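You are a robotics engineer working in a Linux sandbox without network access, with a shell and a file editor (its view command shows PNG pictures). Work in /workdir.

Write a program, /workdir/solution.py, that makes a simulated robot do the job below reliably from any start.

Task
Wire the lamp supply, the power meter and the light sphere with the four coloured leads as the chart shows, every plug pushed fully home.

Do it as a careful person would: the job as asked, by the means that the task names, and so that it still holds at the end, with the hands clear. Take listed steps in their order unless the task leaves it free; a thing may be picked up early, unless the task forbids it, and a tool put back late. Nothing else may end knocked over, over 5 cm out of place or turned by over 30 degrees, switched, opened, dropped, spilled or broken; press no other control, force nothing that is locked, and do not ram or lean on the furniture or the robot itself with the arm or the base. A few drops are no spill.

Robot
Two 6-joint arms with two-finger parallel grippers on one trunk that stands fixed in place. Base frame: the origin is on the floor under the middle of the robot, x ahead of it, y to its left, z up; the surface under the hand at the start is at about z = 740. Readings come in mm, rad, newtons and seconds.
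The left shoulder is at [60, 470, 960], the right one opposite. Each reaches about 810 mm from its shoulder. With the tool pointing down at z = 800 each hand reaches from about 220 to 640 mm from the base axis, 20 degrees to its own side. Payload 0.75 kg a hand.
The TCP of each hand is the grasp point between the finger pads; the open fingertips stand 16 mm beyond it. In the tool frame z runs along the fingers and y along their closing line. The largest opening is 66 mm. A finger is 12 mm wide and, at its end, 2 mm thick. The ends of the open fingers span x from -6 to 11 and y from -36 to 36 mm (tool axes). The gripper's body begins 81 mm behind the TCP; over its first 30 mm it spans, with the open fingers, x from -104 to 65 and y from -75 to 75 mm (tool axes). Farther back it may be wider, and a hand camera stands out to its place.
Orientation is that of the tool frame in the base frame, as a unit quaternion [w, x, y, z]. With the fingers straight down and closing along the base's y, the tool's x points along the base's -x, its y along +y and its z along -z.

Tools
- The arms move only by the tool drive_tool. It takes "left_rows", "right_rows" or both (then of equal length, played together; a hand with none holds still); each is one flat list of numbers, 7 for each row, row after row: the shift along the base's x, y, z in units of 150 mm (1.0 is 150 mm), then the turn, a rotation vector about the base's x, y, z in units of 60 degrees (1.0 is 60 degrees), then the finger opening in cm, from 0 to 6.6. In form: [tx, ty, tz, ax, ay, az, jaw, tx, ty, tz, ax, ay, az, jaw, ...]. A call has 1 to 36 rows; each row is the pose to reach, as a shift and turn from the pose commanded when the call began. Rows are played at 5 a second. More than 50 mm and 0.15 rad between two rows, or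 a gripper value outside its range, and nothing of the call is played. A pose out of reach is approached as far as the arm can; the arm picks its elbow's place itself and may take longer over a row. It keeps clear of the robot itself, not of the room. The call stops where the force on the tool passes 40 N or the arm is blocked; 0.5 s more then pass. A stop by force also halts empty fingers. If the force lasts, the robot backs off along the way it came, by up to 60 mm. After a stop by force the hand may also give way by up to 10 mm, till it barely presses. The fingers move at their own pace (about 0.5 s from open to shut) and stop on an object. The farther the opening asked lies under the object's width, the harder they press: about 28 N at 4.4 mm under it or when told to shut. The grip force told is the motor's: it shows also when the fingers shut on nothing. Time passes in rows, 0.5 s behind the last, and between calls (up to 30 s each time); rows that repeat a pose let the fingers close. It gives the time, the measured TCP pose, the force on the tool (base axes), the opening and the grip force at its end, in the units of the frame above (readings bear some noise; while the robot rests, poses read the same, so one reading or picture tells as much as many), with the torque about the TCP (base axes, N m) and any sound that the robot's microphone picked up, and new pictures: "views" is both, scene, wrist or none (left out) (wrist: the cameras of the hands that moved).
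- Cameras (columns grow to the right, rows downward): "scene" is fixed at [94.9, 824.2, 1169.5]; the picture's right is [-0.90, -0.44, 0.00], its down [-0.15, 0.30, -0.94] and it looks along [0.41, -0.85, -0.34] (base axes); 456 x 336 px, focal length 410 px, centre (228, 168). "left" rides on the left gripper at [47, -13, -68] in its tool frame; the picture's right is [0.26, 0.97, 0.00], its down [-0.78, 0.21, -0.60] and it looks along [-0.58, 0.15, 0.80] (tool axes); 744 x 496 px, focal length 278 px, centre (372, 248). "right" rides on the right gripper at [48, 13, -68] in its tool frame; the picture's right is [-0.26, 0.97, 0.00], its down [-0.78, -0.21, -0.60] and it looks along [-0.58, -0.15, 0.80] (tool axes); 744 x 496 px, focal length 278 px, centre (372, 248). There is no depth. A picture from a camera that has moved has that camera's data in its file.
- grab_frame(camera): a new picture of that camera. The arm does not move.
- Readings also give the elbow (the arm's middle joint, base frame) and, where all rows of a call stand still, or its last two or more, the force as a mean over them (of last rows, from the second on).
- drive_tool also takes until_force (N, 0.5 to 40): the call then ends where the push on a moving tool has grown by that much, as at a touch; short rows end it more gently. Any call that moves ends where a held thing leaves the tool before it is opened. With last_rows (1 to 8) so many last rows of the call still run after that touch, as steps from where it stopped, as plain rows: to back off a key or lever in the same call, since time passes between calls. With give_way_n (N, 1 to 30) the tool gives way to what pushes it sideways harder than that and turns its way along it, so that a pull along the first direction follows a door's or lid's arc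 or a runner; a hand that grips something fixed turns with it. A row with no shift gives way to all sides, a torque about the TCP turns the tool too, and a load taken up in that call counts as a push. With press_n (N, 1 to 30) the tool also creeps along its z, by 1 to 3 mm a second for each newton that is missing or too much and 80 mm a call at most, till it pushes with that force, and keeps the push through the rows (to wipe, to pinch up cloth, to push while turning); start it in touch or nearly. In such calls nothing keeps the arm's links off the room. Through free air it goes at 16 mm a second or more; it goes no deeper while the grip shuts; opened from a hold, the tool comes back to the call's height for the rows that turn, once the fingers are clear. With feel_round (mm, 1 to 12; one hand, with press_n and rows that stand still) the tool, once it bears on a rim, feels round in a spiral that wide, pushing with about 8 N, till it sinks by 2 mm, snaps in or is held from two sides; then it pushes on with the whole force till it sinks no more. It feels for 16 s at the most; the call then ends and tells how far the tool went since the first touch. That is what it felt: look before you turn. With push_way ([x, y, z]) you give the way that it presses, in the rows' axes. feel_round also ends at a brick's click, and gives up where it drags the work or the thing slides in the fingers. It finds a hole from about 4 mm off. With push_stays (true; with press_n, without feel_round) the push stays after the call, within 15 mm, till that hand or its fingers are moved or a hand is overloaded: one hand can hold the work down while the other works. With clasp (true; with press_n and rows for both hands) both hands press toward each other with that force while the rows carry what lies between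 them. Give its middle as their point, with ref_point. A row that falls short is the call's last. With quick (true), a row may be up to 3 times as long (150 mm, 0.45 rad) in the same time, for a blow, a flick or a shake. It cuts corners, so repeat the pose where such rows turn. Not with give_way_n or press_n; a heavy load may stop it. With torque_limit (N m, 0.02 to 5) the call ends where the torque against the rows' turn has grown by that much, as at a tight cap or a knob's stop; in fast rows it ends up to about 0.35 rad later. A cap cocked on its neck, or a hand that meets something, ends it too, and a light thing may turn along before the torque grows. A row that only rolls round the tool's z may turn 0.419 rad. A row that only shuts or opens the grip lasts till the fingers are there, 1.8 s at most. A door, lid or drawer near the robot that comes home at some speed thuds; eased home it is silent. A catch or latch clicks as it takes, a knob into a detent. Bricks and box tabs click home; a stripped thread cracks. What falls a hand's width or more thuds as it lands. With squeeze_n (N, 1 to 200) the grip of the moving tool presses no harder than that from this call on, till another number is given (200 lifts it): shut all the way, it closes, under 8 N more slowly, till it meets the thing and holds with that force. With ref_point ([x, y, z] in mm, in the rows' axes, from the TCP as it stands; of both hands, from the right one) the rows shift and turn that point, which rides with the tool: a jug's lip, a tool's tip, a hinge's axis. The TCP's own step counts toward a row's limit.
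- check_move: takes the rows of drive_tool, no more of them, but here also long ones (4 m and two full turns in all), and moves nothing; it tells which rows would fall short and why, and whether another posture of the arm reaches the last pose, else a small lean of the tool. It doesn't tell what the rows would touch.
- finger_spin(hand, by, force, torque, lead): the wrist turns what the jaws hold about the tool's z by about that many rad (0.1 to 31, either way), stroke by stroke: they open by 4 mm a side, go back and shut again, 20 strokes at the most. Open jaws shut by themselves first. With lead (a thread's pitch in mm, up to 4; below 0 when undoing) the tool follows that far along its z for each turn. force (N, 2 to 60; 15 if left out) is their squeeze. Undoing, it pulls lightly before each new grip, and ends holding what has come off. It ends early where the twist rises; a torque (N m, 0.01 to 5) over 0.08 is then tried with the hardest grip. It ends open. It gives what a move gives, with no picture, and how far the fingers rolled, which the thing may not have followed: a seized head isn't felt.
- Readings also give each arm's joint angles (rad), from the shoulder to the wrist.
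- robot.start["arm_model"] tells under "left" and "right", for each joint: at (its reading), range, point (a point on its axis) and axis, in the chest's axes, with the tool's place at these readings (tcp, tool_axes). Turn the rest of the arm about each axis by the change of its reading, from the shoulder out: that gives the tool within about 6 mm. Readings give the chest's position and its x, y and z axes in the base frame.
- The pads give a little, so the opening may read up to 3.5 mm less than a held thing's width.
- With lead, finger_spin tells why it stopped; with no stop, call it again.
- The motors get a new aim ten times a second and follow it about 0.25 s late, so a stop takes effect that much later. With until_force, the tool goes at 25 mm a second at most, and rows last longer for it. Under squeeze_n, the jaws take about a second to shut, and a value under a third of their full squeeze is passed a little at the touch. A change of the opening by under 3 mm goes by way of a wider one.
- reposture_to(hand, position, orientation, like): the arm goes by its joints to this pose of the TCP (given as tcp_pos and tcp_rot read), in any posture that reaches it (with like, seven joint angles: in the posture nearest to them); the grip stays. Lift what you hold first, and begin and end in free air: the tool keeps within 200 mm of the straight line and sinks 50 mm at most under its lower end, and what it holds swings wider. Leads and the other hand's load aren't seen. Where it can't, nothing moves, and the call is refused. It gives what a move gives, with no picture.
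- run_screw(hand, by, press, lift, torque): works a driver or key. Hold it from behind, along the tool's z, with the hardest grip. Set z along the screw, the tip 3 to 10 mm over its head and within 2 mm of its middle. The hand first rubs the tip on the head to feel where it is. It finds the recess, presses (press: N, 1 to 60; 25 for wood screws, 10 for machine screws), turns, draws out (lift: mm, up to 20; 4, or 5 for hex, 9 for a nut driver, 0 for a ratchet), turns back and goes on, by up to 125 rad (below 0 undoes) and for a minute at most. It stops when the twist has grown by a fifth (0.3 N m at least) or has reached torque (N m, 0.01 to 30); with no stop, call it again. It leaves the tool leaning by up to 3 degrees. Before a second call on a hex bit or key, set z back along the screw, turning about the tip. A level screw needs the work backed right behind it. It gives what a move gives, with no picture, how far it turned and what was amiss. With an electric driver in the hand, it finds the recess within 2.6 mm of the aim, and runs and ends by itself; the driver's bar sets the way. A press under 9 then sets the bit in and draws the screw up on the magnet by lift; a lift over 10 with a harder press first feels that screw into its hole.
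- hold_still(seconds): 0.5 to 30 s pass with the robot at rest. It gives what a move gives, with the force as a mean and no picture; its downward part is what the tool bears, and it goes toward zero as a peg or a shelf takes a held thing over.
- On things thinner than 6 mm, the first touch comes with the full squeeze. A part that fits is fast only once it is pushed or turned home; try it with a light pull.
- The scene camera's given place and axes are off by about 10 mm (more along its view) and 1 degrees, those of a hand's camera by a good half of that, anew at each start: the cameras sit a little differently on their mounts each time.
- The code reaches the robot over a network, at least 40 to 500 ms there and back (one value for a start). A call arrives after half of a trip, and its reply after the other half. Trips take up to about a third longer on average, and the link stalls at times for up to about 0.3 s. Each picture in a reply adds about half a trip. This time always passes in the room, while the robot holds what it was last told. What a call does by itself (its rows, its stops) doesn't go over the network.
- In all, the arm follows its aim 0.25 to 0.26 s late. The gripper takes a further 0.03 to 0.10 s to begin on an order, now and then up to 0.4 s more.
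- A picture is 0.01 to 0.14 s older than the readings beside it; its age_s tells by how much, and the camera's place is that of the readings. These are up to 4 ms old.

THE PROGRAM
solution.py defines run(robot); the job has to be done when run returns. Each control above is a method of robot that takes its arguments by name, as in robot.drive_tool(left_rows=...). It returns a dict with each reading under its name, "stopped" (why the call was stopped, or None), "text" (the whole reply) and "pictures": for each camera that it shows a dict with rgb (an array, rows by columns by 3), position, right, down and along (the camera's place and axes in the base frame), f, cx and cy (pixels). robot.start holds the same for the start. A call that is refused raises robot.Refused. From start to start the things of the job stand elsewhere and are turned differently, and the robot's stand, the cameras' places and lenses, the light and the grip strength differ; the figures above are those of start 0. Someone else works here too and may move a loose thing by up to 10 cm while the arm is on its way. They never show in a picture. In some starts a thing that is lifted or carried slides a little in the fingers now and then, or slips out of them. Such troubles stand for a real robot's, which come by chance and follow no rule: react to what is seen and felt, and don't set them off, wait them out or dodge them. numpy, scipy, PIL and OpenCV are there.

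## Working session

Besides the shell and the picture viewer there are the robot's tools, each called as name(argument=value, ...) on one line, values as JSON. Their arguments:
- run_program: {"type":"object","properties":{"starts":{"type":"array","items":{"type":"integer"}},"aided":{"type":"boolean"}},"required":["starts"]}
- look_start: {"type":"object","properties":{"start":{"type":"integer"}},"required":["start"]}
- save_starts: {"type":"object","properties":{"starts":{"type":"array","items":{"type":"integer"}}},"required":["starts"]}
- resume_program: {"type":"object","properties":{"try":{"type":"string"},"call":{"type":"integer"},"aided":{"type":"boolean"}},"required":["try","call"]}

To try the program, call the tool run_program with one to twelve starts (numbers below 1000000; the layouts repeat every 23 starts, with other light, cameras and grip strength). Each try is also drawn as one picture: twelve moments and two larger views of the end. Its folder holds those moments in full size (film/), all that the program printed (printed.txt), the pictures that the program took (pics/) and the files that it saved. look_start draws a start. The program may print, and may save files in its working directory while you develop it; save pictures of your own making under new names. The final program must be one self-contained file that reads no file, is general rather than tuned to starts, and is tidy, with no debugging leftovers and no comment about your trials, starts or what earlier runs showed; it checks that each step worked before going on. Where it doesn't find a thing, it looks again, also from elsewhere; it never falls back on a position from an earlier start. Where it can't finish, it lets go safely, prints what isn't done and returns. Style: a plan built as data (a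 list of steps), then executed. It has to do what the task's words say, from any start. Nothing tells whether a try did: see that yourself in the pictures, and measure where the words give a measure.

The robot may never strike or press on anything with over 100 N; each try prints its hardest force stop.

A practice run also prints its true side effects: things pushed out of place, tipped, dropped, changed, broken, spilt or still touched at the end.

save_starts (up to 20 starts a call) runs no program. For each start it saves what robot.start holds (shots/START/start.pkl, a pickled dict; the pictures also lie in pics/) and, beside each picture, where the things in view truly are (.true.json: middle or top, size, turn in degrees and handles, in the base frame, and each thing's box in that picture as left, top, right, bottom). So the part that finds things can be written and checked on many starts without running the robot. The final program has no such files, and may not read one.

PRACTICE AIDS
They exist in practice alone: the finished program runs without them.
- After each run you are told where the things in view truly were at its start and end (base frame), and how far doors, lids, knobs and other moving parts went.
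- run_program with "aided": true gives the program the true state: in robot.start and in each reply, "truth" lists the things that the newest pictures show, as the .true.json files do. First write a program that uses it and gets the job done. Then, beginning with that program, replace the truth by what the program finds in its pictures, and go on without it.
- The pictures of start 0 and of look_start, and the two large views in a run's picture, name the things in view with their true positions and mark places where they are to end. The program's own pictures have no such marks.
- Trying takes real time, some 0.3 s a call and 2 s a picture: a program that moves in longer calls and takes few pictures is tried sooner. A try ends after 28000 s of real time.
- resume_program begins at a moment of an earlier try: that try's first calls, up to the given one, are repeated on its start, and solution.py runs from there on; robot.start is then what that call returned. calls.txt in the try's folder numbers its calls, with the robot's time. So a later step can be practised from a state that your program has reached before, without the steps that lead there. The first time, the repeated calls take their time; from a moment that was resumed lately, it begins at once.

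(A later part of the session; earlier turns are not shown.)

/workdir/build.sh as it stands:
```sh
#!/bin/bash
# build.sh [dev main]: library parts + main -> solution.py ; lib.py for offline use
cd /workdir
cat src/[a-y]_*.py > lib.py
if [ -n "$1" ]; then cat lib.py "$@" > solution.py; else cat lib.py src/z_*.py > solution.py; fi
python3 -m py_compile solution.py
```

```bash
    def tool(self, plug, along=-3.0):
        """The tool's pose with the fingertips beside the plug's body, down to its underside."""
        axes = turned(0, self.tilt) @ FINGERS_DOWN
        tips = frame(-np.array([(axes @ [3.4, 0, 12])[0], 0, (axes @ [8.3, 0, 16])[2] + BODY_HALF[2]]), axes)
        rise = 0.4 * GRASP_OPENING * np.sin(np.radians(abs(self.roll)))
        return plug @ frame((along, 0, rise), turned(self.yaw, 0, self.roll)) @ tips

    def above(self, plug):
        return shifted(self.tool(plug), level(plug)[:3, :3] @ turned(self.yaw) @ [-18, 0, 30])


def pose_cost(arm, tools, boxes):
    """What speaks against these poses: joints near their ends and little room round the hand."""
    clearance = min(hand_clearance(tool, GRASP_OPENING, boxes) for tool in tools)
    room = min(arm.room(tool) for tool in tools) if clearance > 4 else -1
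    return np.inf if room < 0.04 else max(0, 0.2 - room) * 12 + max(0, 14 - clearance) / 8


def tilt_cost(tilt):
    return abs(tilt - 23) / 12


def best_grasp(arm, tilt, plug, boxes, yaw=0.0):
    best = Grasp(arm, tilt, cost=np.inf)
    for roll in (0, -10, 10, -20, 20, -28, 28):
        grasp = Grasp(arm, tilt, roll, yaw, (roll / 14) ** 2)
        if grasp.cost < best.cost:
            grasp.cost += pose_cost(arm, (grasp.tool(plug), grasp.above(plug)), boxes)
            best = min(best, grasp, key=lambda option: option.cost)
    return best


def best_roll(arm, held, socket):
    """The cost and the roll about the pin with which an arm best puts a plug, held like this, into a socket."""
    best = (np.inf, 0.0)
    for roll in -arm.side * np.array([0, 8, 16, 24, 32]):
        if (roll / 22) ** 2 < best[0]:
            tools = [plug_in(socket, depth, roll) @ inverse(held) for depth in (-25, PIN_LENGTH + 3)]
            best = min(best, ((roll / 22) ** 2 + pose_cost(arm, tools, CASES), roll))
    across = abs(carry(arm.calibration.base(), arm.chain.points[0])[1] - SOCKET_Y[socket])
    return best[0] + max(0, across - 400) / 60, best[1]


def direct_grasp(arms, plug, socket, boxes):
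    """The best grasp with which a plug can go straight into a socket, or None."""
    best = None
    for arm, tilt in itertools.product(arms, (23, 29, 35, 41, 15)):
        cost = tilt_cost(tilt) + best_roll(arm, inverse(Grasp(arm, tilt).tool(np.eye(4))), socket)[0]
        if cost < (best.cost if best else 6):
            grasp = best_grasp(arm, tilt, plug, boxes)
            grasp.cost += cost
            best = grasp if grasp.cost < (best.cost if best else 6) else best
    return best


def cable_course(plug, other):
    """Roughly where the cable between two plugs runs, seen from above."""
    ends = [carry(pose, (RELIEF_END, 0, 0))[:2] for pose in (plug, other)]
    t = np.linspace(0, 1, 33)[:, None]
    for bulge in range(240, -1, -10):
        course = ((1 - t) ** 2 * ((1 + 2 * t) * ends[0] - 3 * t * bulge * plug[:2, 0])
                  + t ** 2 * ((3 - 2 * t) * ends[1] - 3 * (1 - t) * bulge * other[:2, 0]))
        if np.linalg.norm(np.diff(course, axis=0), axis=1).sum() <= CABLE_LENGTH:
            break
    return np.r_[[plug[:2, 3]], course, [other[:2, 3]]]


def nearness(plug, points, within):
    return max(0.0, 1 - np.linalg.norm(points - plug[:2, 3], axis=1).min() / within)


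def in_front_of(socket):
    return np.array([(x, SOCKET_Y[socket]) for x in range(-120, 0, 10)])


def other_end(socket):
    return sum(LEAD_SOCKETS[SOCKET_COLOUR[socket]]) - socket


def best_order(lying, seated):
    """The order of the sockets in which the leads get least in each other's way. lying is {socket: its plug}."""
    @functools.cache
    def course(colour, done):
        ends = [plug_in(k, PIN_LENGTH) if k in done else lying.get(k) for k in LEAD_SOCKETS[colour]]
        return np.full((1, 2), np.inf) if any(end is None for end in ends) else cable_course(*ends)

    def step_cost(socket, done):
        plug, partner = lying[socket], other_end(socket)
        cost = sum(3 * nearness(plug, in_front_of(k), 45) for k in done)
        cost += sum(2 * nearness(plug, course(colour, done & frozenset(sockets)), 35)
                    for colour, sockets in LEAD_SOCKETS.items() if socket not in sockets)
        if partner in lying and partner not in done:
            span = (lying[partner][1, 3] - SOCKET_Y[socket]) * np.sign(socket - partner)
            cost += max(0, span - 220) / 60 + min(3, max(0, 70 - span) / 30)
        return cost

    @functools.cache
    def rest(done, last):
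        options = []
        for socket in set(lying) - done:
            cost, order = rest(done | {socket}, socket)
            detour = 0 if last is None else abs(SOCKET_Y[socket] - SOCKET_Y[last]) / 2000
            options.append((cost + step_cost(socket, done) + detour, [socket] + order))
        return min(options, default=(0, []))

    return rest(frozenset(seated), None)[1]


EOF
cat > src/f_job.py <<'EOF'
# ---------------------------------------------------------------- the job

# Places to look from, for the left hand (mirrored for the right): x, y, z, yaw, tilt.
FIRST_LOOKS = [(-175, 110, 155, 0, 45), (-200, 60, 140, -10, 50), (-170, 200, 160, -15, 48), (-210, 160, 130, 10, 50)]
FURTHER_LOOKS = [(-150, 90, 120, -15, 25), (-130, 220, 110, 15, 30), (-160, 170, 190, 0, 0), (-190, 310, 220, 0, 0),
                 (-190, 40, 220, -10, 0)]
SURE = 0.62


@dataclass
class Sighting:
    """A plug that was seen lying on the table."""
    pose: np.ndarray
    trust: float


class Job:
    def __init__(self, robot):
        self.arms = {hand: Arm(robot, hand) for hand in HANDS}
        self.ready = []
        self.lying = {colour: [] for colour in WIRING}
        self.depths = {}

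    # ------------------------------------------------------------ moving about

    def boxes(self):
        """The instruments and the plugs in their sockets."""
        plugs = [socket_point(socket) + [(-45, -9, -9), (0, 9, 9)] for socket in self.depths]
        return np.array([*CASES, *plugs])

    def travel(self, arm, tool, jaw=OPEN):
        """Take an empty hand to a pose, over the leads and away from the instruments; the other arm makes room."""
        for other in self.arms.values():
            if other is not arm:
                self.park(other.hand)
        arm.move(*self.way_round(arm, tool), tool, jaw=jaw)

    def way_round(self, arm, tool):
        if apart(arm.tool, tool) < 30:
            return []
        raised = [shifted(pose, np.array([-0.4, 0, 1]) * max(0, 90 - pose[2, 3])) for pose in (arm.tool, tool)]
        middle = [arm.within_reach(blend(*raised, share)) for share in (0.25, 0.5, 0.75)]
        return [pose if arm.room(pose) > 0.03 else arm.within_reach(pose) for pose in (raised[0], *middle, raised[1])]

    def park(self, hand):
        arm = self.arms[hand]
        if not arm.parked:
            tool = arm.calibration.base() @ tool_pose((290, 400 * arm.side, 1000), 0, 10)
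            arm.move(*self.way_round(arm, tool), tool, pace=45, jaw=OPEN)
            arm.parked = True

    # ------------------------------------------------------------ looking

    def calibrate(self, hand):
        """Find the row of sockets, and from it how this arm and its camera truly stand."""
        arm, views = self.arms[hand], []
        calibration = arm.calibration
        calibration.restart(self.ready[0].calibration.values[:2] if self.ready else None)

        def look(x, y, z, yaw, tilt):
            self.travel(arm, arm.within_reach(tool_pose((x, y * arm.side, z), yaw * arm.side, tilt)))
            views.append(arm.look())
            if len(views) in (1, 4):
                calibration.mount = fit_mount(views, arm.told_mount)
            calibration.place(views[-1])
            return views[-1], find_rings(views[-1])

        for place in FIRST_LOOKS:
            named = name_rings(*look(*place))
            if named:
                break
        else:
            raise Trouble(f"the {hand} camera does not find the row of sockets")
        misfit = calibration.add(views[-1], named)
        for place in FURTHER_LOOKS:
            named = match_rings(*look(*place), 25)
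            misfit = calibration.add(views[-1], named) if named else misfit
        if misfit > 1.2 or len(calibration.sightings) < 4:
            raise Trouble(f"the {hand} camera's pictures of the sockets do not agree")
        self.ready.append(arm)
        for view in views:
            calibration.place(view)
            self.observe(view)

    def missing(self, colour):
        return sum(socket not in self.depths for socket in LEAD_SOCKETS[colour])

    def known(self, colour):
        """The plugs of a lead that are known to lie on the table, from left to right."""
        best = sorted(self.lying[colour], key=lambda seen: -seen.trust)[:self.missing(colour)]
        return sorted((seen.pose for seen in best if seen.trust > SURE), key=lambda pose: -pose[1, 3])

    def observe(self, view):
        """Bring what is known of the lying plugs up to date. Gives what the picture shows: {colour: [pose]}."""
        masks, sight, shown = colour_masks(view.rgb), table_in_sight(view, self.boxes()), {}
        for colour in filter(self.missing, WIRING):
            found = [Sighting(pose, match) for match, pose in find_plugs(view, colour, masks[colour], sight)]
            for old in self.lying[colour]:
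                same = [new for new in found if apart(new.pose, old.pose) < 14]
                body = view.project(carry(old.pose, [(x, 0, 3) for x in range(-20, 13, 4)]))
                gone = sample(sight, body).min() > 0.99 and sample(masks[colour], body).mean() < 0.3
                if same and same[0].pose[:3, 0] @ old.pose[:3, 0] > 0.9:
                    same[0].trust = max(same[0].trust, old.trust)
                elif not gone and not (same and same[0].trust > min(SURE, old.trust)):
                    found = [new for new in found if all(new is not twin for twin in same)] + [old]
            fresh = [seen for seen in found if all(seen is not old for old in self.lying[colour])]
            self.lying[colour], shown[colour] = found, [seen.pose for seen in fresh if seen.trust > SURE]
        return shown

    def doubt(self, colour):
        for seen in self.lying[colour]:
            seen.trust = min(seen.trust, SURE)

    def look_at(self, point, distance, tilt=15.0, yaw=0.0):
        """A picture of a point, by the arm at work if that is near enough."""
        def handicap(arm):
            return -arm.side * carry(inverse(arm.calibration.base()), point)[1] + 160 * arm.parked

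        arm = min(self.ready, key=handicap)
        self.travel(arm, arm.gaze(point, distance, tilt, yaw))
        return arm.look()

    def search(self, colour, count):
        """Look until so many loose plugs of a lead are known: first where they may be, then all over the table."""
        hints = sorted(self.lying[colour], key=lambda seen: -seen.trust)[:3]
        middle = SOCKET_Y[LEAD_SOCKETS[colour]].mean()
        across = sorted(range(-420, 421, 140), key=lambda y: (y * middle < 0, abs(y - middle)))
        looks = [(seen.pose[:3, 3], 230, 10, 0) for seen in hints]
        looks += [((x, y, 0), 260, tilt, 0) for y in across for x, tilt in ((-90, 15), (-210, -10))]
        looks += [(seen.pose[:3, 3], 190, 20, yaw) for seen in hints for yaw in (-35, 35)]
        for point, distance, tilt, yaw in looks:
            if len(self.known(colour)) >= count:
                break
            self.observe(self.look_at(np.array(point, float), distance, tilt, yaw))
        return self.known(colour)

    def plug_for(self, socket):
        """The lying plug that belongs in a socket: of two, the left one goes to the left."""
        colour = SOCKET_COLOUR[socket]
        plugs = self.search(colour, self.missing(colour))
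        if not plugs:
            raise Trouble(f"no loose {colour} plug is to be seen")
        return plugs[0 if socket < other_end(socket) else -1]

    # ------------------------------------------------------------ taking and laying down

    def take(self, colour, plug, grasp):
        """Pick a plug up. Gives its pose in the tool frame."""
        arm = grasp.arm
        for _ in range(4):
            if pose_cost(arm, [grasp.tool(level(plug))], self.boxes()) == np.inf:
                raise Trouble(f"the {colour} plug needs another grasp")
            self.travel(arm, grasp.above(level(plug)), jaw=40)
            view = arm.look()
            shown = [pose for pose in self.observe(view)[colour] if apart(pose, plug) < 40]
            if not shown:
                self.doubt(colour)
                raise Trouble(f"the {colour} plug is not where it was")
            before, plug = plug, min(shown, key=lambda pose: apart(pose, plug))
            if apart(before, plug) < 10 and before[:3, 0] @ plug[:3, 0] > 0.98:
                break
        along = free_spot(view, colour, plug)
        goal = shifted(grasp.tool(level(plug), along), (0, 0, -1.5))
        for _ in range(4):
            arm.stroke(goal, (0, 0, -20), jaw=GRASP_OPENING)
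            view = arm.look()
            plug = fit_plug([view], colour, plug, LYING_SPREAD, reaches=(3.0, 2.0, 1.2, 1.0))
            if edge_match(view, colour, plug) < 0.4:
                self.doubt(colour)
                raise Trouble(f"the {colour} plug is not between the fingers")
            miss = grasp.tool(level(plug), along)[:3, 3] - view.tool[:3, 3]
            if np.linalg.norm(miss[:2]) < 4 and miss[2] > -2:
                break
            goal = shifted(goal, np.minimum(miss, (20, 20, 0)))
        arm.grip(0)
        self.lying[colour] = [seen for seen in self.lying[colour] if apart(seen.pose, plug) > 20]
        self.doubt(colour)
        self.lying[colour].append(Sighting(plug, 0.0))
        if not 10 < arm.opening < 14.5:
            raise Trouble(f"the fingers closed on {arm.opening:.0f} mm, not on the {colour} plug")
        held = between_pads(inverse(arm.tool) @ plug)
        arm.move(shifted(arm.tool, (0, 0, 10)), shifted(grasp.above(level(plug)), (0, 0, 8)), pace=14)
        return self.check_hold(arm, colour, held)[1]

    def check_hold(self, arm, colour, held):
        """A picture, and the plug's pose in the tool frame as it shows there."""
        view = arm.look()
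        plug = find_held_plug(view, colour, view.tool @ held) if arm.opening > 9 else None
        if plug is None:
            raise Trouble(f"the {colour} plug is not in the fingers")
        seen = inverse(view.tool) @ plug
        slid = np.linalg.norm(carry(seen, (PIN_TIP, 0, 0)) - carry(held, (PIN_TIP, 0, 0))) > 1
        return view, seen if slid else blend(held, seen, 0.5)

    def carry_to(self, arm, held, goal):
        """Carry the held plug to a pose, over the other leads and clear of the plugs that are in."""
        def raised(plug):
            return shifted(plug, (min(0, -65 - plug[0, 3]), 0, CARRY_HEIGHT - plug[2, 3]))

        plug = arm.tool @ held
        near = apart(plug, goal) < 30
        arm.move(*[pose @ inverse(held) for pose in ([goal] if near else [raised(plug), raised(goal), goal])], pace=20)

    def lay_down(self, arm, colour, held, goal):
        self.carry_to(arm, held, shifted(goal, (0, 0, 15)))
        arm.move(goal @ inverse(held), pace=6)
        arm.grip(GRASP_OPENING)
        self.lying[colour].append(Sighting(level(goal), SURE))
        arm.move(shifted(arm.tool, (0, 0, 35)), pace=12)

    def let_go(self):
        """After a mishap: lay down whatever a hand holds, and lift it clear."""
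        for arm in self.ready:
            if arm.jaw == 0 and arm.opening > 2:
                tips = carry(arm.tool, (3, 0, 16))
                back = shifted(arm.tool, (min(0, -85 - tips[0]) if tips[2] > 15 else 0, 0, 0))
                arm.move(back, shifted(back, (0, 0, min(0, 5 - tips[2]))), pace=10)
            if arm.jaw == 0:
                arm.grip(GRASP_OPENING)
            if arm.tool[2, 3] < 60:
                arm.move(shifted(arm.tool, (-8, 0, 30)), pace=12)

    def better_place(self, plug, socket):
        """A grasp and a pose on the table that bring a plug within one move of its socket, or at least nearer."""
        colour, boxes = SOCKET_COLOUR[socket], self.boxes()
        ends = {c: [plug_in(k, PIN_LENGTH) for k in LEAD_SOCKETS[c] if k in self.depths] + self.known(c) for c in WIRING}
        taken = [cable_course(*pair) for c, pair in ends.items() if c != colour and len(pair) == 2]
        taken += [in_front_of(k) for k in self.depths]
        partners = [end for end in ends[colour] if apart(end, plug) > 20]

        def cost(place):
            spans = [apart(place, partner) for partner in partners]
            return (sum(4 * nearness(place, points, 45) for points in taken) + abs(heading(place)) / 40
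                    + sum(max(0, span - 230, 70 - span) / 25 for span in spans)
                    + abs(place[1, 3] - SOCKET_Y[socket]) / 150 + abs(place[0, 3] + 90) / 150)

        grasps = [best_grasp(arm, tilt, plug, boxes, yaw) for arm in self.ready for yaw in (0, 180)
                  for tilt in (23, 5, 36, -12)]
        grasps = sorted((grasp for grasp in grasps if grasp.cost < np.inf),
                        key=lambda grasp: grasp.cost + tilt_cost(grasp.tilt) / 3 + grasp.yaw / 200)
        places = sorted((frame((x, SOCKET_Y[socket] + y, BODY_HALF[2]), turned(yaw)) for x in (-70, -105, -140, -175)
                         for y in range(-300, 301, 25) for yaw in (0, -30, 30, -70, 70)), key=cost)
        places = [place for place in places if apart(place, plug) > 40 or place[:3, 0] @ plug[:3, 0] < 0.8]
        fallback = None
        for place in places[:250]:
            able = (grasp for grasp in grasps[:6] if pose_cost(grasp.arm, [grasp.tool(place)], boxes) < 1.6
                    and grasp.arm.room(shifted(grasp.tool(blend(plug, place, 0.5)), (0, 0, 60))) > 0.03)
            grasp = next(able, None)
            if grasp and direct_grasp(self.ready, place, socket, boxes):
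                return grasp, place
            fallback = fallback or (grasp and (grasp, place))
        if not fallback:
            raise Trouble(f"the {colour} plug lies where no hand can take it")
        return fallback

    # ------------------------------------------------------------ plugging in

    def connect(self, socket):
        """Fetch the plug for a socket and push it home."""
        colour = SOCKET_COLOUR[socket]
        for _ in range(4):
            plug = self.plug_for(socket)
            grasp = direct_grasp(self.ready, level(plug), socket, self.boxes())
            if grasp:
                return self.insert(grasp.arm, socket, self.take(colour, plug, grasp))
            grasp, place = self.better_place(level(plug), socket)
            held = self.take(colour, plug, grasp)
            self.lay_down(grasp.arm, colour, held, grasp.tool(place) @ held)
        raise Trouble(f"the {colour} plug does not come within reach of its socket")

    def insert(self, arm, socket, held):
        colour = SOCKET_COLOUR[socket]
        held = self.enter(arm, socket, held)
        self.depths[socket] = 0.0
        before = 4
        for force in (14, 19):
            arm.push(arm.tool, PIN_LENGTH + 1.5 - min(pin_tip(arm.tool @ held)[0], 15), (before, force),
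                     carry(held, (BODY_HALF[0], 0, 0)))
            if "snap" in arm.reply.get("heard", "") or arm.reply["stopped"]:
                break
            held, before = self.check_hold(arm, colour, held)[1], force
        self.release(arm, socket)
        if self.depths.get(socket, 0) < HOME:
            self.push_home(socket)

    def enter(self, arm, socket, held):
        """Bring the pin of the held plug into the mouth of a socket. Gives the plug's pose in the tool frame."""
        colour, hole = SOCKET_COLOUR[socket], socket_point(socket)
        roll = self.roll_for(arm, socket, held)

        def tool_at(depth):
            return shifted(plug_in(socket, depth, roll), hole - socket_point(socket)) @ inverse(held)

        self.carry_to(arm, held, plug_in(socket, -30, roll))
        eye, gap = carry(tool_at(-16), [arm.calibration.mount[:3, 3], carry(held, (14, 0, 17))])
        aside = np.clip(hole - eye + (gap - eye) * eye[0] / (gap - eye)[0], -12, 12)
        arm.stroke(shifted(tool_at(-16), aside), RUN_UP)
        correction = (shifted(tool_at(-16), aside) - arm.tool)[:3, 3]
        view, held = self.check_hold(arm, colour, held)
        hole = find_hole(view, hole, view.tool @ held, 4.0)
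        if hole is None:
            raise Trouble(f"the socket {SOCKETS[socket]} is not to be seen")
        depth, misses = -4.0, 0
        for _ in range(24):
            self.roll_for(arm, socket, held)
            arm.stroke(shifted(tool_at(depth), correction), RUN_UP)
            view, held = self.check_hold(arm, colour, held)
            seen = find_hole(view, hole, view.tool @ held, 2.0)
            hole = hole if seen is None else seen
            tip = pin_tip(view.tool @ held) - hole
            if depth > 0 and np.linalg.norm(tip[1:]) < 2:
                arm.push(arm.tool, 7.5 - min(tip[0], 4), (1, 4), pin_tip(held))
                if pin_tip(arm.tool @ held)[0] > 4.8:
                    return held
                misses += 1
            error = spiral(misses) + [depth, 0, 0] - tip
            if depth < 0:
                correction += error * (1 if np.linalg.norm(error[1:]) > 1.2 else 0.7)
                depth = 3.5 if np.linalg.norm(error[1:]) < 1.2 else depth
            else:
                correction[1:] += 0.5 * np.clip(error[1:], -2.5, 2.5)
        raise Trouble(f"the {colour} plug does not find the socket {SOCKETS[socket]}")

    def roll_for(self, arm, socket, held):
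        cost, roll = best_roll(arm, held, socket)
        pads = carry(inverse(held), (3.4, 0, 12))
        if cost == np.inf or not -15 < pads[0] < 6.5 or pads[2] > 4:
            raise Trouble(f"the {SOCKET_COLOUR[socket]} plug has slid too far in the fingers")
        return roll

    def release(self, arm, socket):
        """Let go of a plug in its socket, and see how deep it sits."""
        arm.relax()
        arm.grip(32)
        arm.move(arm.tool @ frame((0, 0, -35)), pace=12)
        self.judge(arm.look(), socket)

    def judge(self, view, socket):
        plug = find_seated_plug(view, SOCKET_COLOUR[socket], socket)
        for tilt, yaw in ((22, 0), (30, 25), (30, -25)):
            if plug is None:
                view = self.look_at(socket_point(socket) - [20, 0, 0], 150, tilt, yaw)
                plug = find_seated_plug(view, SOCKET_COLOUR[socket], socket)
        if plug is None:
            self.depths.pop(socket, None)
            raise Trouble(f"there is no {SOCKET_COLOUR[socket]} plug in {SOCKETS[socket]}")
        self.depths[socket] = pin_tip(plug)[0]

    def push_home(self, socket):
        """Take a plug that is partly in by its neck, so that the fingers bear on its shoulder, and push."""
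        options = [(arm, inverse(Grasp(arm, tilt).tool(frame((0, 0, 1)), -26))) for arm in self.ready
                   for tilt in (23, 30, 37)]
        arm, held = min(options, key=lambda option: best_roll(*option, socket)[0] + 0.5 * option[0].parked)
        plug = plug_in(socket, min(self.depths[socket], PIN_LENGTH), best_roll(arm, held, socket)[1])
        goal = wanted = plug @ inverse(held)
        self.travel(arm, goal @ frame((0, 0, -35)), jaw=32)
        for _ in range(4):
            arm.stroke(goal, 20 * goal[:3, 2], jaw=GRASP_OPENING)
            miss = (wanted - arm.tool)[:3, 3]
            if np.linalg.norm(miss) < 1.5:
                break
            goal = shifted(goal, miss)
        arm.grip(0)
        arm.push(arm.tool, PIN_LENGTH + 5 - pin_tip(plug)[0], (4, 19), carry(held, (-BODY_HALF[0], 0, 0)))
        self.release(arm, socket)
        if self.depths[socket] < HOME:
            raise Trouble(f"the plug in {SOCKETS[socket]} is not fully home")

    def inspect(self, socket):
        if socket in self.depths:
            self.judge(self.look_at(socket_point(socket) - [20, 0, 0], 150, 22), socket)


EOF
python3 - <<'EOF'
s=open('/workdir/src/c_plugs.py').read()
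s+='''def pin_tip(plug):
    return carry(plug, (PIN_TIP, 0, 0))


def between_pads(held):
    """A plug's pose in the tool frame, once the closing pads have centred and squared it."""
    along, across = unit(held[:3, 0] * [1, 0, 1]), np.array([0, np.sign(held[1, 1]), 0])
    return frame(held[:3, 3] * [1, 0, 1], np.transpose([along, across, np.cross(along, across)]))


def free_spot(view, colour, plug):
    """Where along a lying plug's body the fingertips meet the least of other leads."""
    own = np.zeros(view.clear.shape, np.uint8)
    view.paint(own, carry(plug, np.r_[BODY * 1.15, RELIEF]))
    masks = colour_masks(view.rgb)
    leads = (sum(masks.values()) - masks[colour] * own) * view.clear
    tips = np.array(list(itertools.product(range(-8, 9, 2), range(-14, 15, 2), (-3, 5))), float)
    return min(np.arange(-9.0, 4), key=lambda along: abs(along + 3) / 300
               + sample(leads, view.project(carry(level(plug), tips + [along, 0, 0]))).mean())


def find_hole(view, expected, plug, reach):
    """The middle of the socket in front of a held plug, or None if too little of its ring shows."""
    hidden = np.zeros(view.clear.shape, np.uint8)
    for solid in (BODY, PIN):
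        view.paint(hidden, carry(plug, solid))
    ring = fit_ring(view, expected, reach, cv2.dilate(hidden, np.ones((5, 5))))
    return view.hit(ring.pixel, 0, 0.0) if ring and ring.share > 0.35 else None


'''
open('/workdir/src/c_plugs.py','w').write(s)
s=open('/workdir/src/f_job.py').read()
s=s.replace("SURE = 0.62\n",'''SURE = 0.62
HOME = PIN_LENGTH - 1.5
RUN_UP = (18, 0, 0)


def spiral(count):
    """Where to aim, beside the middle of a socket, after so many well aimed misses."""
    return 0.6 * np.sqrt(max(count - 1, 0)) * np.array([0, np.sin(2.4 * count), np.cos(2.4 * count)])
''')
open('/workdir/src/f_job.py','w').write(s)
s=open('/workdir/src/b_pictures.py').read()
s=s.replace('''        self.prior = np.r_[-500.0, 0.0, -TABLE_HEIGHT, np.zeros(12)]
''','''        self.restart()

    def restart(self, base=None):
        """Forget all sightings. Without a better guess the bench is taken to stand half a metre ahead."""
        self.prior = np.r_[(-500.0, 0.0) if base is None else base, -TABLE_HEIGHT, np.zeros(12)]
''')
s=s.replace('''    def settle(self, tool, mount):
        self.tool, self.camera = tool, tool @ mount
        if self.clear is None:
            covered = np.zeros(self.rgb.shape[:2], np.uint8)
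            for solid in finger_solids(self.opening):
                self.paint(covered, carry(tool, solid))
            covered[[0, -1]] = covered[:, [0, -1]] = 1
            self.clear = 1 - cv2.dilate(covered, np.ones((3, 3))).astype(np.float32)
''','''    def settle(self, tool, mount):
        """Set the camera's pose, and mark as clear what the fingers do not cover."""
        self.tool, self.camera = tool, tool @ mount
        covered = np.zeros(self.rgb.shape[:2], np.uint8)
        for solid in finger_solids(self.opening):
            self.paint(covered, carry(tool, solid))
        covered[[0, -1]] = covered[:, [0, -1]] = 1
        self.clear = 1 - cv2.dilate(covered, np.ones((3, 3))).astype(np.float32)
''')
s=s.replace("        view.settle(self.tool(view.angles + play, values), self.mount)\n","        view.camera = self.tool(view.angles + play, values) @ self.mount\n")
open('/workdir/src/b_pictures.py','w').write(s)
s=open('/workdir/src/a_geometry.py').read()
s=s.replace("import itertools\nfrom dataclasses import dataclass, field","import functools\nimport itertools\nfrom dataclasses import dataclass")
open('/workdir/src/a_geometry.py','w').write(s)
EOF
cat > src/g_main.py <<'EOF'
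# ---------------------------------------------------------------- the plan

@dataclass
class Step:
    action: str
    target: object
    tries: int = 2

    def __str__(self):
        return f"{self.action} {SOCKETS[self.target] if self.target in SOCKET_COLOUR else self.target}"


PREPARATION = [Step("calibrate", hand) for hand in HANDS]
FINISH = [Step("park", hand) for hand in HANDS]
ROUNDS = 4


def wiring_plan(job):
    """The steps that are still needed, as things stand."""
    lying = {}
    for colour, sockets in LEAD_SOCKETS.items():
        empty = [socket for socket in sockets if socket not in job.depths]
        lying.update(zip(empty, job.search(colour, len(empty))))
    order = best_order(lying, job.depths)
    order += [socket for socket in SOCKET_COLOUR if socket not in order and socket not in job.depths]
    steps = [Step("push_home", socket) for socket, depth in job.depths.items() if depth < HOME]
    steps += [Step("connect", socket, tries=3) for socket in order]
    return steps and steps + [Step("inspect", socket, tries=1) for socket in range(len(SOCKETS))]


def execute(job, steps):
    for step in steps:
        for _ in range(step.tries):
            try:
                getattr(job, step.action)(step.target)
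                print(f"{step}: done")
                break
            except Trouble as trouble:
                print(f"{step}: {trouble}")
                job.let_go()


def run(robot):
    job = Job(robot)
    execute(job, PREPARATION)
    for _ in range(ROUNDS if job.ready else 0):
        execute(job, wiring_plan(job))
    execute(job, FINISH)
    undone = [socket for socket in sorted(SOCKET_COLOUR) if job.depths.get(socket, 0) < HOME]
    for socket in undone:
        print(f"Not done: the {SOCKET_COLOUR[socket]} plug is not home in {SOCKETS[socket]}.")
    if not undone:
        print("All eight plugs are home.")
EOF
cat > devhead.py <<'EOF'


# ---- dev
import pickle,time,traceback,sys
np.set_printoptions(precision=1,suppress=True,linewidth=200)
VIEWS=[];LIMIT=700
class Enough(Exception): pass
class Spy:
    def __init__(s,r):
        s.r=r;s.start=r.start;s.Refused=r.Refused;s.n=0;s.truth=r.start.get('truth');s.base=set(r.start)|{'taken','truth','left_mean force','right_mean force','stops so far'}
    def __getattr__(s,k):
        def f(**a):
            if s.n>LIMIT: raise Enough()
            rep=getattr(s.r,k)(**a);s.n+=1
            if rep.get('truth'): s.truth=rep['truth']
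            odd={k:rep[k] for k in rep if k not in s.base and 'allow a turn' not in k and 'stopped in' not in k}
            if odd or rep.get('stopped'): print('      !call',s.n,rep.get('stopped') or '',odd)
            return rep
        return f
def ps(p):
    e=Rotation.from_matrix(p[:3,:3]).as_euler('ZYX',degrees=True)
    return f"({p[0,3]:.0f},{p[1,3]:.0f},{p[2,3]:.1f} y{e[0]:.0f} u{-e[1]:.0f} r{e[2]:.0f})"
def wrap(owner,name,after=None,before=None):
    old=owner[name] if isinstance(owner,dict) else getattr(owner,name)
    def new(*a,**k):
        if before: before(*a,**k)
        r=old(*a,**k)
        if after: after(r,*a,**k)
        return r
    owner.__setitem__(name,new) if isinstance(owner,dict) else setattr(owner,name,new)
def callers():
    f=sys._getframe();out=[]
    while f:
        if f.f_code.co_name in Job.__dict__: out.append(f.f_code.co_name)
        f=f.f_back
    return out
def _look(v,a):
    v.id=len(VIEWS)
    VIEWS.append(dict(hand=a.hand,tag='<'.join(callers()[:2]),call=a.robot.n,rgb=cv2.imencode('.png',v.rgb.astype(np.uint8))[1],f=v.focal,angles=v.angles,opening=v.opening,tool=v.tool,mount=a.calibration.mount,truth=a.robot.truth,base=a.calibration.base(),force=a.force))
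wrap(Arm,'look',_look)
def _obs(r,job,v):
    VIEWS[v.id].update(tool=v.tool,mount=inverse(v.tool)@v.camera,plugs=sum(r.values(),[]),seated=dict(job.depths))
    if 'calibrate' not in callers(): print('    see',v.id,VIEWS[v.id]['tag'],' '.join(c+''.join(map(ps,P)) for c,P in r.items() if P))
wrap(Job,'observe',_obs)
wrap(Job,'calibrate',lambda r,job,h:print('  CAL',h,job.arms[h].calibration.values[:3],job.arms[h].calibration.values[3:9]*1000,'mount',job.arms[h].calibration.mount[:3,3],len(job.arms[h].calibration.sightings)))
wrap(Job,'take',None,lambda job,c,p,g:print('  TAKE',c,ps(p),g.arm.hand,'tilt',g.tilt,'roll',g.roll,'yaw',g.yaw,'cost %.1f'%g.cost,'call',g.arm.robot.n))
wrap(Job,'lay_down',None,lambda job,a,c,h,g:print('  LAY',c,ps(g),'call',a.robot.n))
wrap(Job,'enter',None,lambda job,a,k,h:print('  ENTER',k,a.hand,np.array(best_roll(a,h,k)),'grip',a.reply[a.hand+'_grasp_force'],a.opening,'call',a.robot.n))
wrap(Job,'push_home',None,lambda job,k:print('  PUSH_HOME',k))
wrap(Job,'judge',lambda r,job,v,k:print('    depth',k,len(VIEWS)-1,'%.1f'%job.depths[k]))
wrap(globals(),'best_order',lambda r,l,s:print('ORDER',r,{k:ps(p) for k,p in l.items()}))
def _held(r,v,c,e):
    VIEWS[v.id].update(plug=e if r is None else r,colour=c,expected=e)
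    if r is None: print('    held',v.id,'NONE')
    else: print('    held',v.id,'m%.2f'%edge_match(v,c,r),'slip',(difference(e,r)*[1,1,1,57,57,57])[[0,1,2,4]],'pads',carry(inverse(r)@v.tool,(3.4,0,12))[[0,2]],'up %.1f'%np.degrees(r[2,0]),end='\n' if 'enter' not in callers() else ' ')
wrap(globals(),'find_held_plug',_held)
wrap(globals(),'find_hole',lambda r,v,e,p,reach:print('hole',None if r is None else r[1:],'TIP',pin_tip(p)-(e if r is None else r),'F',VIEWS[v.id]['force']))
wrap(globals(),'find_seated_plug',lambda r,v,c,k:VIEWS[v.id].update(colour=c,socket=k,plugs=[] if r is None else [r]))
def _stroke(r,a,t,ru,jaw=None):
    if 'enter' not in callers(): print('    down err',(a.tool-t)[:3,3],'F',a.force)
wrap(Arm,'stroke',_stroke)
wrap(Arm,'push',lambda r,a,t,tr,f,p:print('    push %.1f'%tr,f,'went',(a.tool-t)[:3,3],'F',a.force))
_run=run
def run(robot):
    robot=Spy(robot);t0=time.process_time()
    try: _run(robot)
    except Exception: traceback.print_exc()
    finally:
        print('cpu',round(time.process_time()-t0),'calls',robot.n,'views',len(VIEWS))
        pickle.dump(VIEWS,open('views.pkl','wb'));print(' '*3000)
EOF
sed -i 's/LIMIT=700/LIMIT=420/' devhead.py; ./build.sh devhead.py; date
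```

```text
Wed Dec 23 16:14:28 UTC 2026
```

run_program(starts=[23,32], aided=true)

```text
start 23: the program ran to its end; ended at 584 s after 421 calls; force stops 4, the hardest at 40 N; side effects: none; picture: runs/009_start23/film.png
truly, at the start (base frame, mm): red lead middle [308.0, 88.0, 743.0]; red plug middle [412.0, 149.0, 746.0], turned -92.0 degrees; red plug middle [406.0, 19.0, 746.0], turned -92.0 degrees; black lead middle [406.0, 343.0, 743.0]; black plug middle [524.0, 363.0, 746.0], turned -113.0 degrees; black plug middle [473.0, 244.0, 746.0], turned -113.0 degrees; yellow lead middle [264.0, -194.0, 743.0]; yellow plug middle [356.0, -115.0, 747.0], turned -81.0 degrees; yellow plug middle [370.0, -246.0, 746.0], turned -82.0 degrees; blue lead middle [342.0, -139.0, 743.0]; blue plug middle [427.0, -54.0, 746.0], turned -78.0 degrees; blue plug middle [454.0, -182.0, 746.0], turned -78.0 degrees
truly, at the end (base frame, mm): red lead middle [399.0, 168.0, 768.0]; red plug middle [493.0, 265.0, 785.0], turned -90.0 degrees; red plug middle [492.0, 85.0, 785.0], turned -90.0 degrees; black lead middle [412.0, 154.0, 778.0]; black plug middle [492.0, 215.0, 785.0], turned -91.0 degrees; black plug middle [492.0, 35.0, 785.0], turned -91.0 degrees; yellow lead middle [370.0, -149.0, 754.0]; yellow plug middle [424.0, -26.0, 746.0], turned -64.0 degrees; yellow plug middle [492.0, -225.0, 785.0], turned -90.0 degrees; blue lead middle [401.0, -180.0, 770.0]; blue plug middle [492.0, -85.0, 785.0], turned -90.0 degrees; blue plug middle [492.0, -275.0, 785.0], turned -90.0 degrees

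start 32: the program ran to its end; ended at 739 s after 421 calls; force stops 5, the hardest at 46 N; side effects: none; picture: runs/009_start32/film.png
truly, at the start (base frame, mm): red lead middle [343.0, 184.0, 743.0]; red plug middle [463.0, 194.0, 746.0], turned -118.0 degrees; red plug middle [401.0, 79.0, 746.0], turned -119.0 degrees; black lead middle [341.0, 408.0, 743.0]; black plug middle [400.0, 304.0, 746.0], turned -118.0 degrees; yellow lead middle [334.0, -277.0, 743.0]; yellow plug middle [372.0, -163.0, 746.0], turned -51.0 degrees; yellow plug middle [453.0, -264.0, 746.0], turned -51.0 degrees; blue lead middle [301.0, 55.0, 744.0]; blue plug middle [398.0, 129.0, 747.0], turned -84.0 degrees; blue plug middle [404.0, -3.0, 746.0], turned -86.0 degrees
truly, at the end (base frame, mm): red lead middle [401.0, 210.0, 768.0]; red plug middle [492.0, 135.0, 785.0], turned -90.0 degrees; black lead middle [402.0, 187.0, 767.0]; black plug middle [492.0, 265.0, 785.0], turned -90.0 degrees; black plug middle [492.0, 85.0, 785.0], turned -91.0 degrees; yellow lead middle [388.0, -64.0, 755.0]; yellow plug middle [492.0, 15.0, 785.0], turned -90.0 degrees; yellow plug middle [431.0, -218.0, 746.0], turned -138.0 degrees; blue lead middle [404.0, -122.0, 764.0]; blue plug middle [492.0, -35.0, 785.0], turned -91.0 degrees; wiring chart middle [789.0, 101.0, 903.0], turned -88.0 degrees
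```

```bash
cd /workdir
cut -c1-200 runs/009_start23/printed.txt | grep -v '^ *$' | head -120
```

```text
  CAL left [-502.3    0.5 -737.9] [ 21.    6.1  -1.2  49.5 -33.5  26.6] mount [ 50.9 -18.8 -63.4] 6
calibrate left: done
  CAL right [-517.     0.9 -740.5] [ 20.    2.3  -2.9 -62.3 -14.5  26.4] mount [ 49.2  22.4 -53.8] 6
calibrate right: done
ORDER [6, 7, 5, 4, 2, 3, 1, 0] {0: '(-97,149,7.8 y-4 u1 r-5)', 2: '(-101,20,6.3 y-2 u-1 r4)', 1: '(3,370,6.4 y-23 u-0 r-3)', 3: '(-39,248,6.5 y-20 u0 r-1)', 4: '(-152,-116,6.7 y11 u-0 r4)', 6: '(-137,
  TAKE yellow (-137,-246,6.5 y8 u-1 r1) right tilt 35 roll 0 yaw 0.0 cost 1.0 call 26
    see 12 take<connect yellow(-137,-246,6.7 y8 u0 r2)(-152,-117,7.9 y20 u-1 r1)
    down err [-1.4 -0.4  1.8] F [-12.8  -8.2  19.5]
    held 14 m1.00 slip [-0.   0.  -0.1 -0.5] pads [-3.3  0.4] up -0.5
  ENTER 6 right [0. 0.] grip 31.2 12.0 call 33
    held 15 m1.00 slip [ 0.5 -0.2 -0.2 -0.4] pads [-3.8  0.5] up 0.2 hole None TIP [-17.2   8.9 -14.5] F [-4.2 -2.1  2.3]
connect sphere L: the socket sphere L is not to be seen
    see 16 look_at<search red(-103,19,7.5 y-3 u0 r-4) yellow(-153,-116,6.9 y8 u0 r1)(-85,-217,6.9 y8 u-0 r3) blue(-55,-182,6.7 y12 u-1 r2)
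  TAKE yellow (-85,-217,6.9 y8 u-0 r3) right tilt 35 roll 0 yaw 0.0 cost 1.0 call 41
    see 17 take<connect yellow(-85,-217,6.7 y7 u-0 r1)
    down err [ 0.5 -0.8  1.8] F [-12.9  -8.4  19.5]
      !call 46 stopped in row 1 (right hand): the force on the tool passed its limit at 40 N (the readings are from after the stop); the commanded pose is now the measured one {}
connect sphere L: the fingers closed on 20 mm, not on the yellow plug
    see 19 look_at<search red(-103,19,7.5 y-3 u0 r-4) yellow(-153,-115,7.0 y8 u0 r-0)(-85,-217,6.9 y9 u-0 r3) blue(-55,-182,6.7 y12 u-1 r3)(-82,-55,6.5 y12 u-1 r-1)
  TAKE yellow (-85,-217,6.9 y9 u-0 r3) right tilt 35 roll 0 yaw 0.0 cost 1.0 call 51
    see 20 take<connect yellow(-85,-218,6.5 y9 u-0 r2)
    down err [0.9 0.7 2.2] F [-10.2  -5.7  12.6]
    held 22 m1.00 slip [-0.7  0.  -0.2 -1.7] pads [-1.2  0.5] up -0.0
  ENTER 6 right [0. 0.] grip 31.2 12.0 call 58
    held 23 m1.00 slip [ 0.2 -0.  -0.  -0.2] pads [-1.4  0.5] up 0.2 hole None TIP [-15.7   8.8 -13.4] F [-4.7 -3.1  2.9]
connect sphere L: the socket sphere L is not to be seen
  TAKE blue (-55,-182,6.7 y12 u-1 r3) right tilt 35 roll 0 yaw 0.0 cost 1.0 call 64
    see 24 take<connect yellow(-85,-217,5.9 y9 u1 r-0) blue(-54,-182,6.2 y13 u0 r2)
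    down err [1.1 0.6 2.6] F [-12.1  -7.8  16.8]
      !call 69 stopped in row 1 (right hand): the force on the tool passed its limit at 40 N (the readings are from after the stop); the commanded pose is now the measured one {}
    held 26 m1.00 slip [-0.5 -0.  -0.2 -0.4] pads [-1.   0.5] up -0.7
  ENTER 7 right [0. 0.] grip 30.8 12.0 call 71
    held 27 m0.94 slip [ 0.  -0.1 -0.2 -0.5] pads [-1.2  0.6] up 0.7 hole None TIP [-15.8  11.  -11.4] F [-4.1 -2.1  2.5]
connect sphere N: the socket sphere N is not to be seen
    see 28 look_at<search red(-102,19,7.1 y-2 u-0 r-2) yellow(-85,-217,6.8 y8 u-0 r0) blue(-85,-264,6.8 y-3 u-1 r-1)(-80,-57,6.5 y27 u-1 r0)
  TAKE blue (-85,-264,6.8 y-3 u-1 r-1) right tilt 35 roll 0 yaw 0.0 cost 1.0 call 79
    see 29 take<connect yellow(-87,-216,6.7 y8 u-1 r0) blue(-85,-263,6.0 y-2 u0 r2)
    down err [ 2.4 -1.4  2.5] F [-6.8 -3.8  8.6]
    held 31 m1.00 slip [-0.4 -0.1  0.2 -0.2] pads [-0.3  0.4] up -0.5
  ENTER 7 right [0. 0.] grip 31.2 12.0 call 86
    held 32 m0.95 slip [-0.  -0.1  0.1 -0.3] pads [-0.5  0.4] up 0.4 hole [-274.8   45.1] TIP [-14.8  10.2 -11.6] F [-4.8 -2.6  2.3]
    held 33 m1.00 slip [-0.1 -0.   0.1 -0.2] pads [-0.4  0.4] up 0.5 hole None TIP [-4.3  0.7  0.2] F [-4.7 -2.   3.3]
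    held 34 m0.94 slip [-0.2  0.1  0.1 -0. ] pads [-0.2  0.3] up -0.0 hole None TIP [2.3 0.  0.2] F [-4.9 -2.5  2.2]
    push 5.2 (1, 4) went [ 6.2  0.6 -0.4] F [-8.4 -3.3  2.4]
      !call 95  {'heard': 'snap'}
    push 9.9 (4, 14) went [ 9.6  0.2 -0.6] F [-29.3  -7.4  12.3]
    depth 7 35 17.1
connect sphere N: done
    see 36 look_at<search red(-102,20,6.7 y-2 u-1 r1) yellow(-85,-217,6.3 y8 u-1 r1) blue(-81,-58,6.3 y24 u-1 r-2)
  TAKE blue (-81,-58,6.3 y24 u-1 r-2) right tilt 23 roll 0 yaw 0.0 cost 0.2 call 101
    see 37 take<connect red(-102,19,7.4 y-1 u-1 r-2) blue(-80,-58,6.4 y25 u-0 r3)
    down err [ 3.3 -1.4  2.8] F [-7.5 -8.9 15.1]
    held 39 m1.00 slip [0.1 0.1 0.9 0.1] pads [ 0.8 -0.8] up -1.1
  ENTER 5 right [0.7 0. ] grip 31.5 12.0 call 108
    held 40 m1.00 slip [ 0.2  0.   0.3 -0.1] pads [ 0.6 -0.7] up 0.3 hole None TIP [-16.1   9.6  -7.4] F [-6.1 -7.7  1.9]
connect meter OUT N: the socket meter OUT N is not to be seen
    see 41 look_at<search red(-102,19,7.0 y-2 u-1 r-3) yellow(-118,-121,6.5 y6 u-1 r4)(-85,-217,6.5 y12 u0 r1) blue(-79,-72,6.2 y15 u-1 r-1)
  TAKE blue (-79,-72,6.2 y15 u-1 r-1) right tilt 23 roll 0 yaw 0.0 cost 0.2 call 116
    see 42 take<connect red(-101,20,7.1 y-3 u1 r1) yellow(-117,-121,7.7 y5 u-2 r-4) blue(-77,-71,6.6 y16 u0 r2)
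    down err [1.3 0.6 2.9] F [-6.4 -6.  10.4]
    held 44 m1.00 slip [ 1.2  0.2  0.9 -1.4] pads [ 0.7 -1.3] up 0.8
  ENTER 5 right [0.9 0. ] grip 31.4 12.0 call 123
    held 45 m1.00 slip [ 0.  -0.  -0.   0.1] pads [ 0.7 -1.2] up 0.3 hole None TIP [-15.5   9.3  -7.7] F [-5.1 -6.6  1.8]
connect meter OUT N: the socket meter OUT N is not to be seen
    see 46 look_at<search red(-102,19,7.0 y-3 u-0 r-6) yellow(-106,-120,6.7 y4 u-1 r4)(-86,-217,6.8 y14 u-0 r1) blue(-80,-76,6.4 y11 u-0 r-7)
  TAKE blue (-80,-76,6.4 y11 u-0 r-7) right tilt 23 roll 0 yaw 0.0 cost 0.2 call 131
    see 47 take<connect red(-101,20,7.1 y-2 u0 r-1) yellow(-105,-120,7.0 y4 u-1 r0) blue(-78,-76,6.6 y12 u1 r0)
    down err [ 2.1 -0.2  2.6] F [-4.1 -6.5  3.8]
    held 49 m1.00 slip [0.5 0.1 0.6 0.5] pads [ 0.7 -0.2] up -0.9
  ENTER 5 right [0.7 0. ] grip 30.4 12.0 call 138
    held 50 m1.00 slip [0.3 0.1 0.3 0.2] pads [ 0.7 -0.2] up 0.1 hole None TIP [-15.6  10.6  -4.5] F [-6.7 -8.   0.8]
connect meter OUT N: the socket meter OUT N is not to be seen
  TAKE yellow (-105,-120,7.0 y4 u-1 r0) right tilt 23 roll 0 yaw 0.0 cost 0.8 call 144
    see 51 take<connect red(-101,20,6.7 y-2 u-0 r1) yellow(-107,-120,6.8 y4 u-1 r3)(-83,-219,6.1 y15 u1 r4)
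    down err [2.1 1.9 4.3] F [-2.9 -2.4  3.9]
    down err [0.2 0.7 4.6] F [-4.4 -4.8  7.3]
    held 54 m1.00 slip [ 0.8  0.   0.5 -1.6] pads [-4.  -0.8] up -0.5
  ENTER 4 right [0.6 0. ] grip 31.3 12.0 call 153
    held 55 m1.00 slip [ 0.3 -0.1 -0.1 -0.4] pads [-4.3 -0.7] up 0.6 hole None TIP [-14.3   9.4  -7.4] F [-7.3 -8.5  1.4]
connect meter OUT L: the socket meter OUT L is not to be seen
    see 56 look_at<search yellow(-83,-214,6.4 y-19 u-0 r2) blue(-64,-72,6.8 y13 u-1 r-4)
    see 57 look_at<search red(-103,18,7.4 y-3 u0 r-4) yellow(-83,-214,6.7 y-20 u-0 r1)(-82,-26,6.9 y2 u-0 r-1) blue(-63,-71,6.2 y13 u-1 r-1)
  TAKE yellow (-82,-26,6.9 y2 u-0 r-1) right tilt 23 roll 0 yaw 0.0 cost 0.8 call 163
    see 58 take<connect red(-101,20,7.0 y-2 u0 r-2) yellow(-81,-26,7.1 y2 u0 r2) blue(-61,-72,6.4 y14 u0 r0)
    down err [ 1.4 -0.1  2.2] F [ -7.9 -10.5   8.5]
    held 60 m1.00 slip [ 0.3  0.1  0.1 -0.3] pads [-0.9 -0.3] up 0.0
  ENTER 4 right [1. 0.] grip 31.0 12.0 call 170
    held 61 m1.00 slip [ 0.2  0.   0.  -0.3] pads [-1.  -0.3] up 0.0 hole None TIP [-16.4  10.1  -8.4] F [-6.2 -9.7  1.9]
connect meter OUT L: the socket meter OUT L is not to be seen
    see 62 look_at<search yellow(-83,-214,6.5 y-20 u-0 r0) blue(-64,-72,6.8 y13 u-0 r-4)
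    see 63 look_at<search red(-101,20,6.0 y-2 u-0 r4)(-96,149,7.6 y-3 u-0 r-2) yellow(-82,-214,6.6 y-21 u-1 r2)(-85,-25,7.0 y1 u0 r1) blue(-63,-71,7.0 y13 u0 r1)
  TAKE yellow (-85,-25,7.0 y1 u0 r1) right tilt 23 roll 0 yaw 0.0 cost 0.8 call 180
    see 64 take<connect red(-101,19,6.8 y-2 u0 r-2) yellow(-85,-24,7.2 y1 u-1 r2) blue(-65,-70,7.6 y19 u2 r-2)
    down err [ 1.6 -1.9  2. ] F [ -6.9 -10.5   8.5]
    held 66 m1.00 slip [ 0.5  0.  -0.1 -0. ] pads [-1. -0.] up -0.6
  ENTER 4 right [1. 0.] grip 30.8 12.0 call 187
    held 67 m0.95 slip [0.2 0.  0.1 0.3] pads [-0.9 -0.1] up -0.6 hole None TIP [-17.6   8.7  -9.1] F [-6.9 -8.7  1.7]
connect meter OUT L: the socket meter OUT L is not to be seen
  TAKE red (-101,19,6.8 y-2 u0 r-2) left tilt 23 roll 0 yaw 0.0 cost 0.2 call 193
    see 68 take<connect red(-101,19,7.2 y-2 u-0 r-1)(-97,149,7.8 y-5 u0 r2) blue(-61,-74,6.1 y13 u-1 r0)
    down err [ 2.5 -1.6  2.4] F [-6.4  8.   8.5]
      !call 199 stopped in row 1 (left hand): the force on the tool passed its limit at 40 N (the readings are from after the stop); the commanded pose is now the measured one {}
connect meter IN L: the fingers closed on 20 mm, not on the red plug
    see 70 look_at<search red(-97,151,6.1 y-2 u-1 r3)(-103,21,6.7 y-2 u-0 r2) black(-36,246,7.1 y-23 u0 r-1) yellow(-90,-25,6.3 y0 u-1 r-1) blue(-65,-70,6.0 y12 u-1 r-0)
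  TAKE red (-103,21,6.7 y-2 u-0 r2) left tilt 23 roll 0 yaw 0.0 cost 0.2 call 204
    see 71 take<connect red(-101,19,7.2 y-2 u-0 r-1)(-97,148,7.7 y-3 u0 r1) blue(-61,-73,6.4 y15 u1 r-1)
    down err [ 0.4 -1.5  2.6] F [-4.7  6.9  4.3]
    held 73 m1.00 slip [ 0.6 -0.1  0.5  0.7] pads [-0.2 -0.7] up -1.2
  ENTER 2 left [0.6 0. ] grip 31.0 12.0 call 211
    held 74 m1.00 slip [0.6 0.  0.1 0.1] pads [-0.5 -0.5] up -0.1 hole [85.5 45. ] TIP [-17.   -7.9  -3.5] F [-5.9  7.3  1.9]
    held 75 m1.00 slip [ 0.4  0.  -0.1 -0.1] pads [-0.7 -0.4] up 0.2 hole None TIP [-5.  -0.2 -0.4] F [-5.4  7.3  1.5]
    held 76 m1.00 slip [ 0.2  0.  -0.  -0.2] pads [-0.7 -0.4] up 0.0 hole None TIP [3.4 0.  0.1] F [-7.2  7.4  1.8]
    push 4.1 (1, 4) went [ 2.2 -0.2  0.3] F [-10.6   8.2   1. ]
      !call 220  {'heard': 'snap'}
    push 12.8 (4, 14) went [11.5 -0.1 -0.4] F [-17.2   6.4  -1.5]
    depth 2 77 17.9
connect meter IN L: done
  TAKE black (-36,246,7.1 y-23 u0 r-1) left tilt 23 roll 0 yaw 0.0 cost 0.8 call 224
    see 78 take<connect black(-39,247,7.6 y-22 u3 r2)(16,365,6.2 y-23 u-1 r-1)
    down err [-0.5 -1.1  3.2] F [-4.8  2.5  4.5]
```

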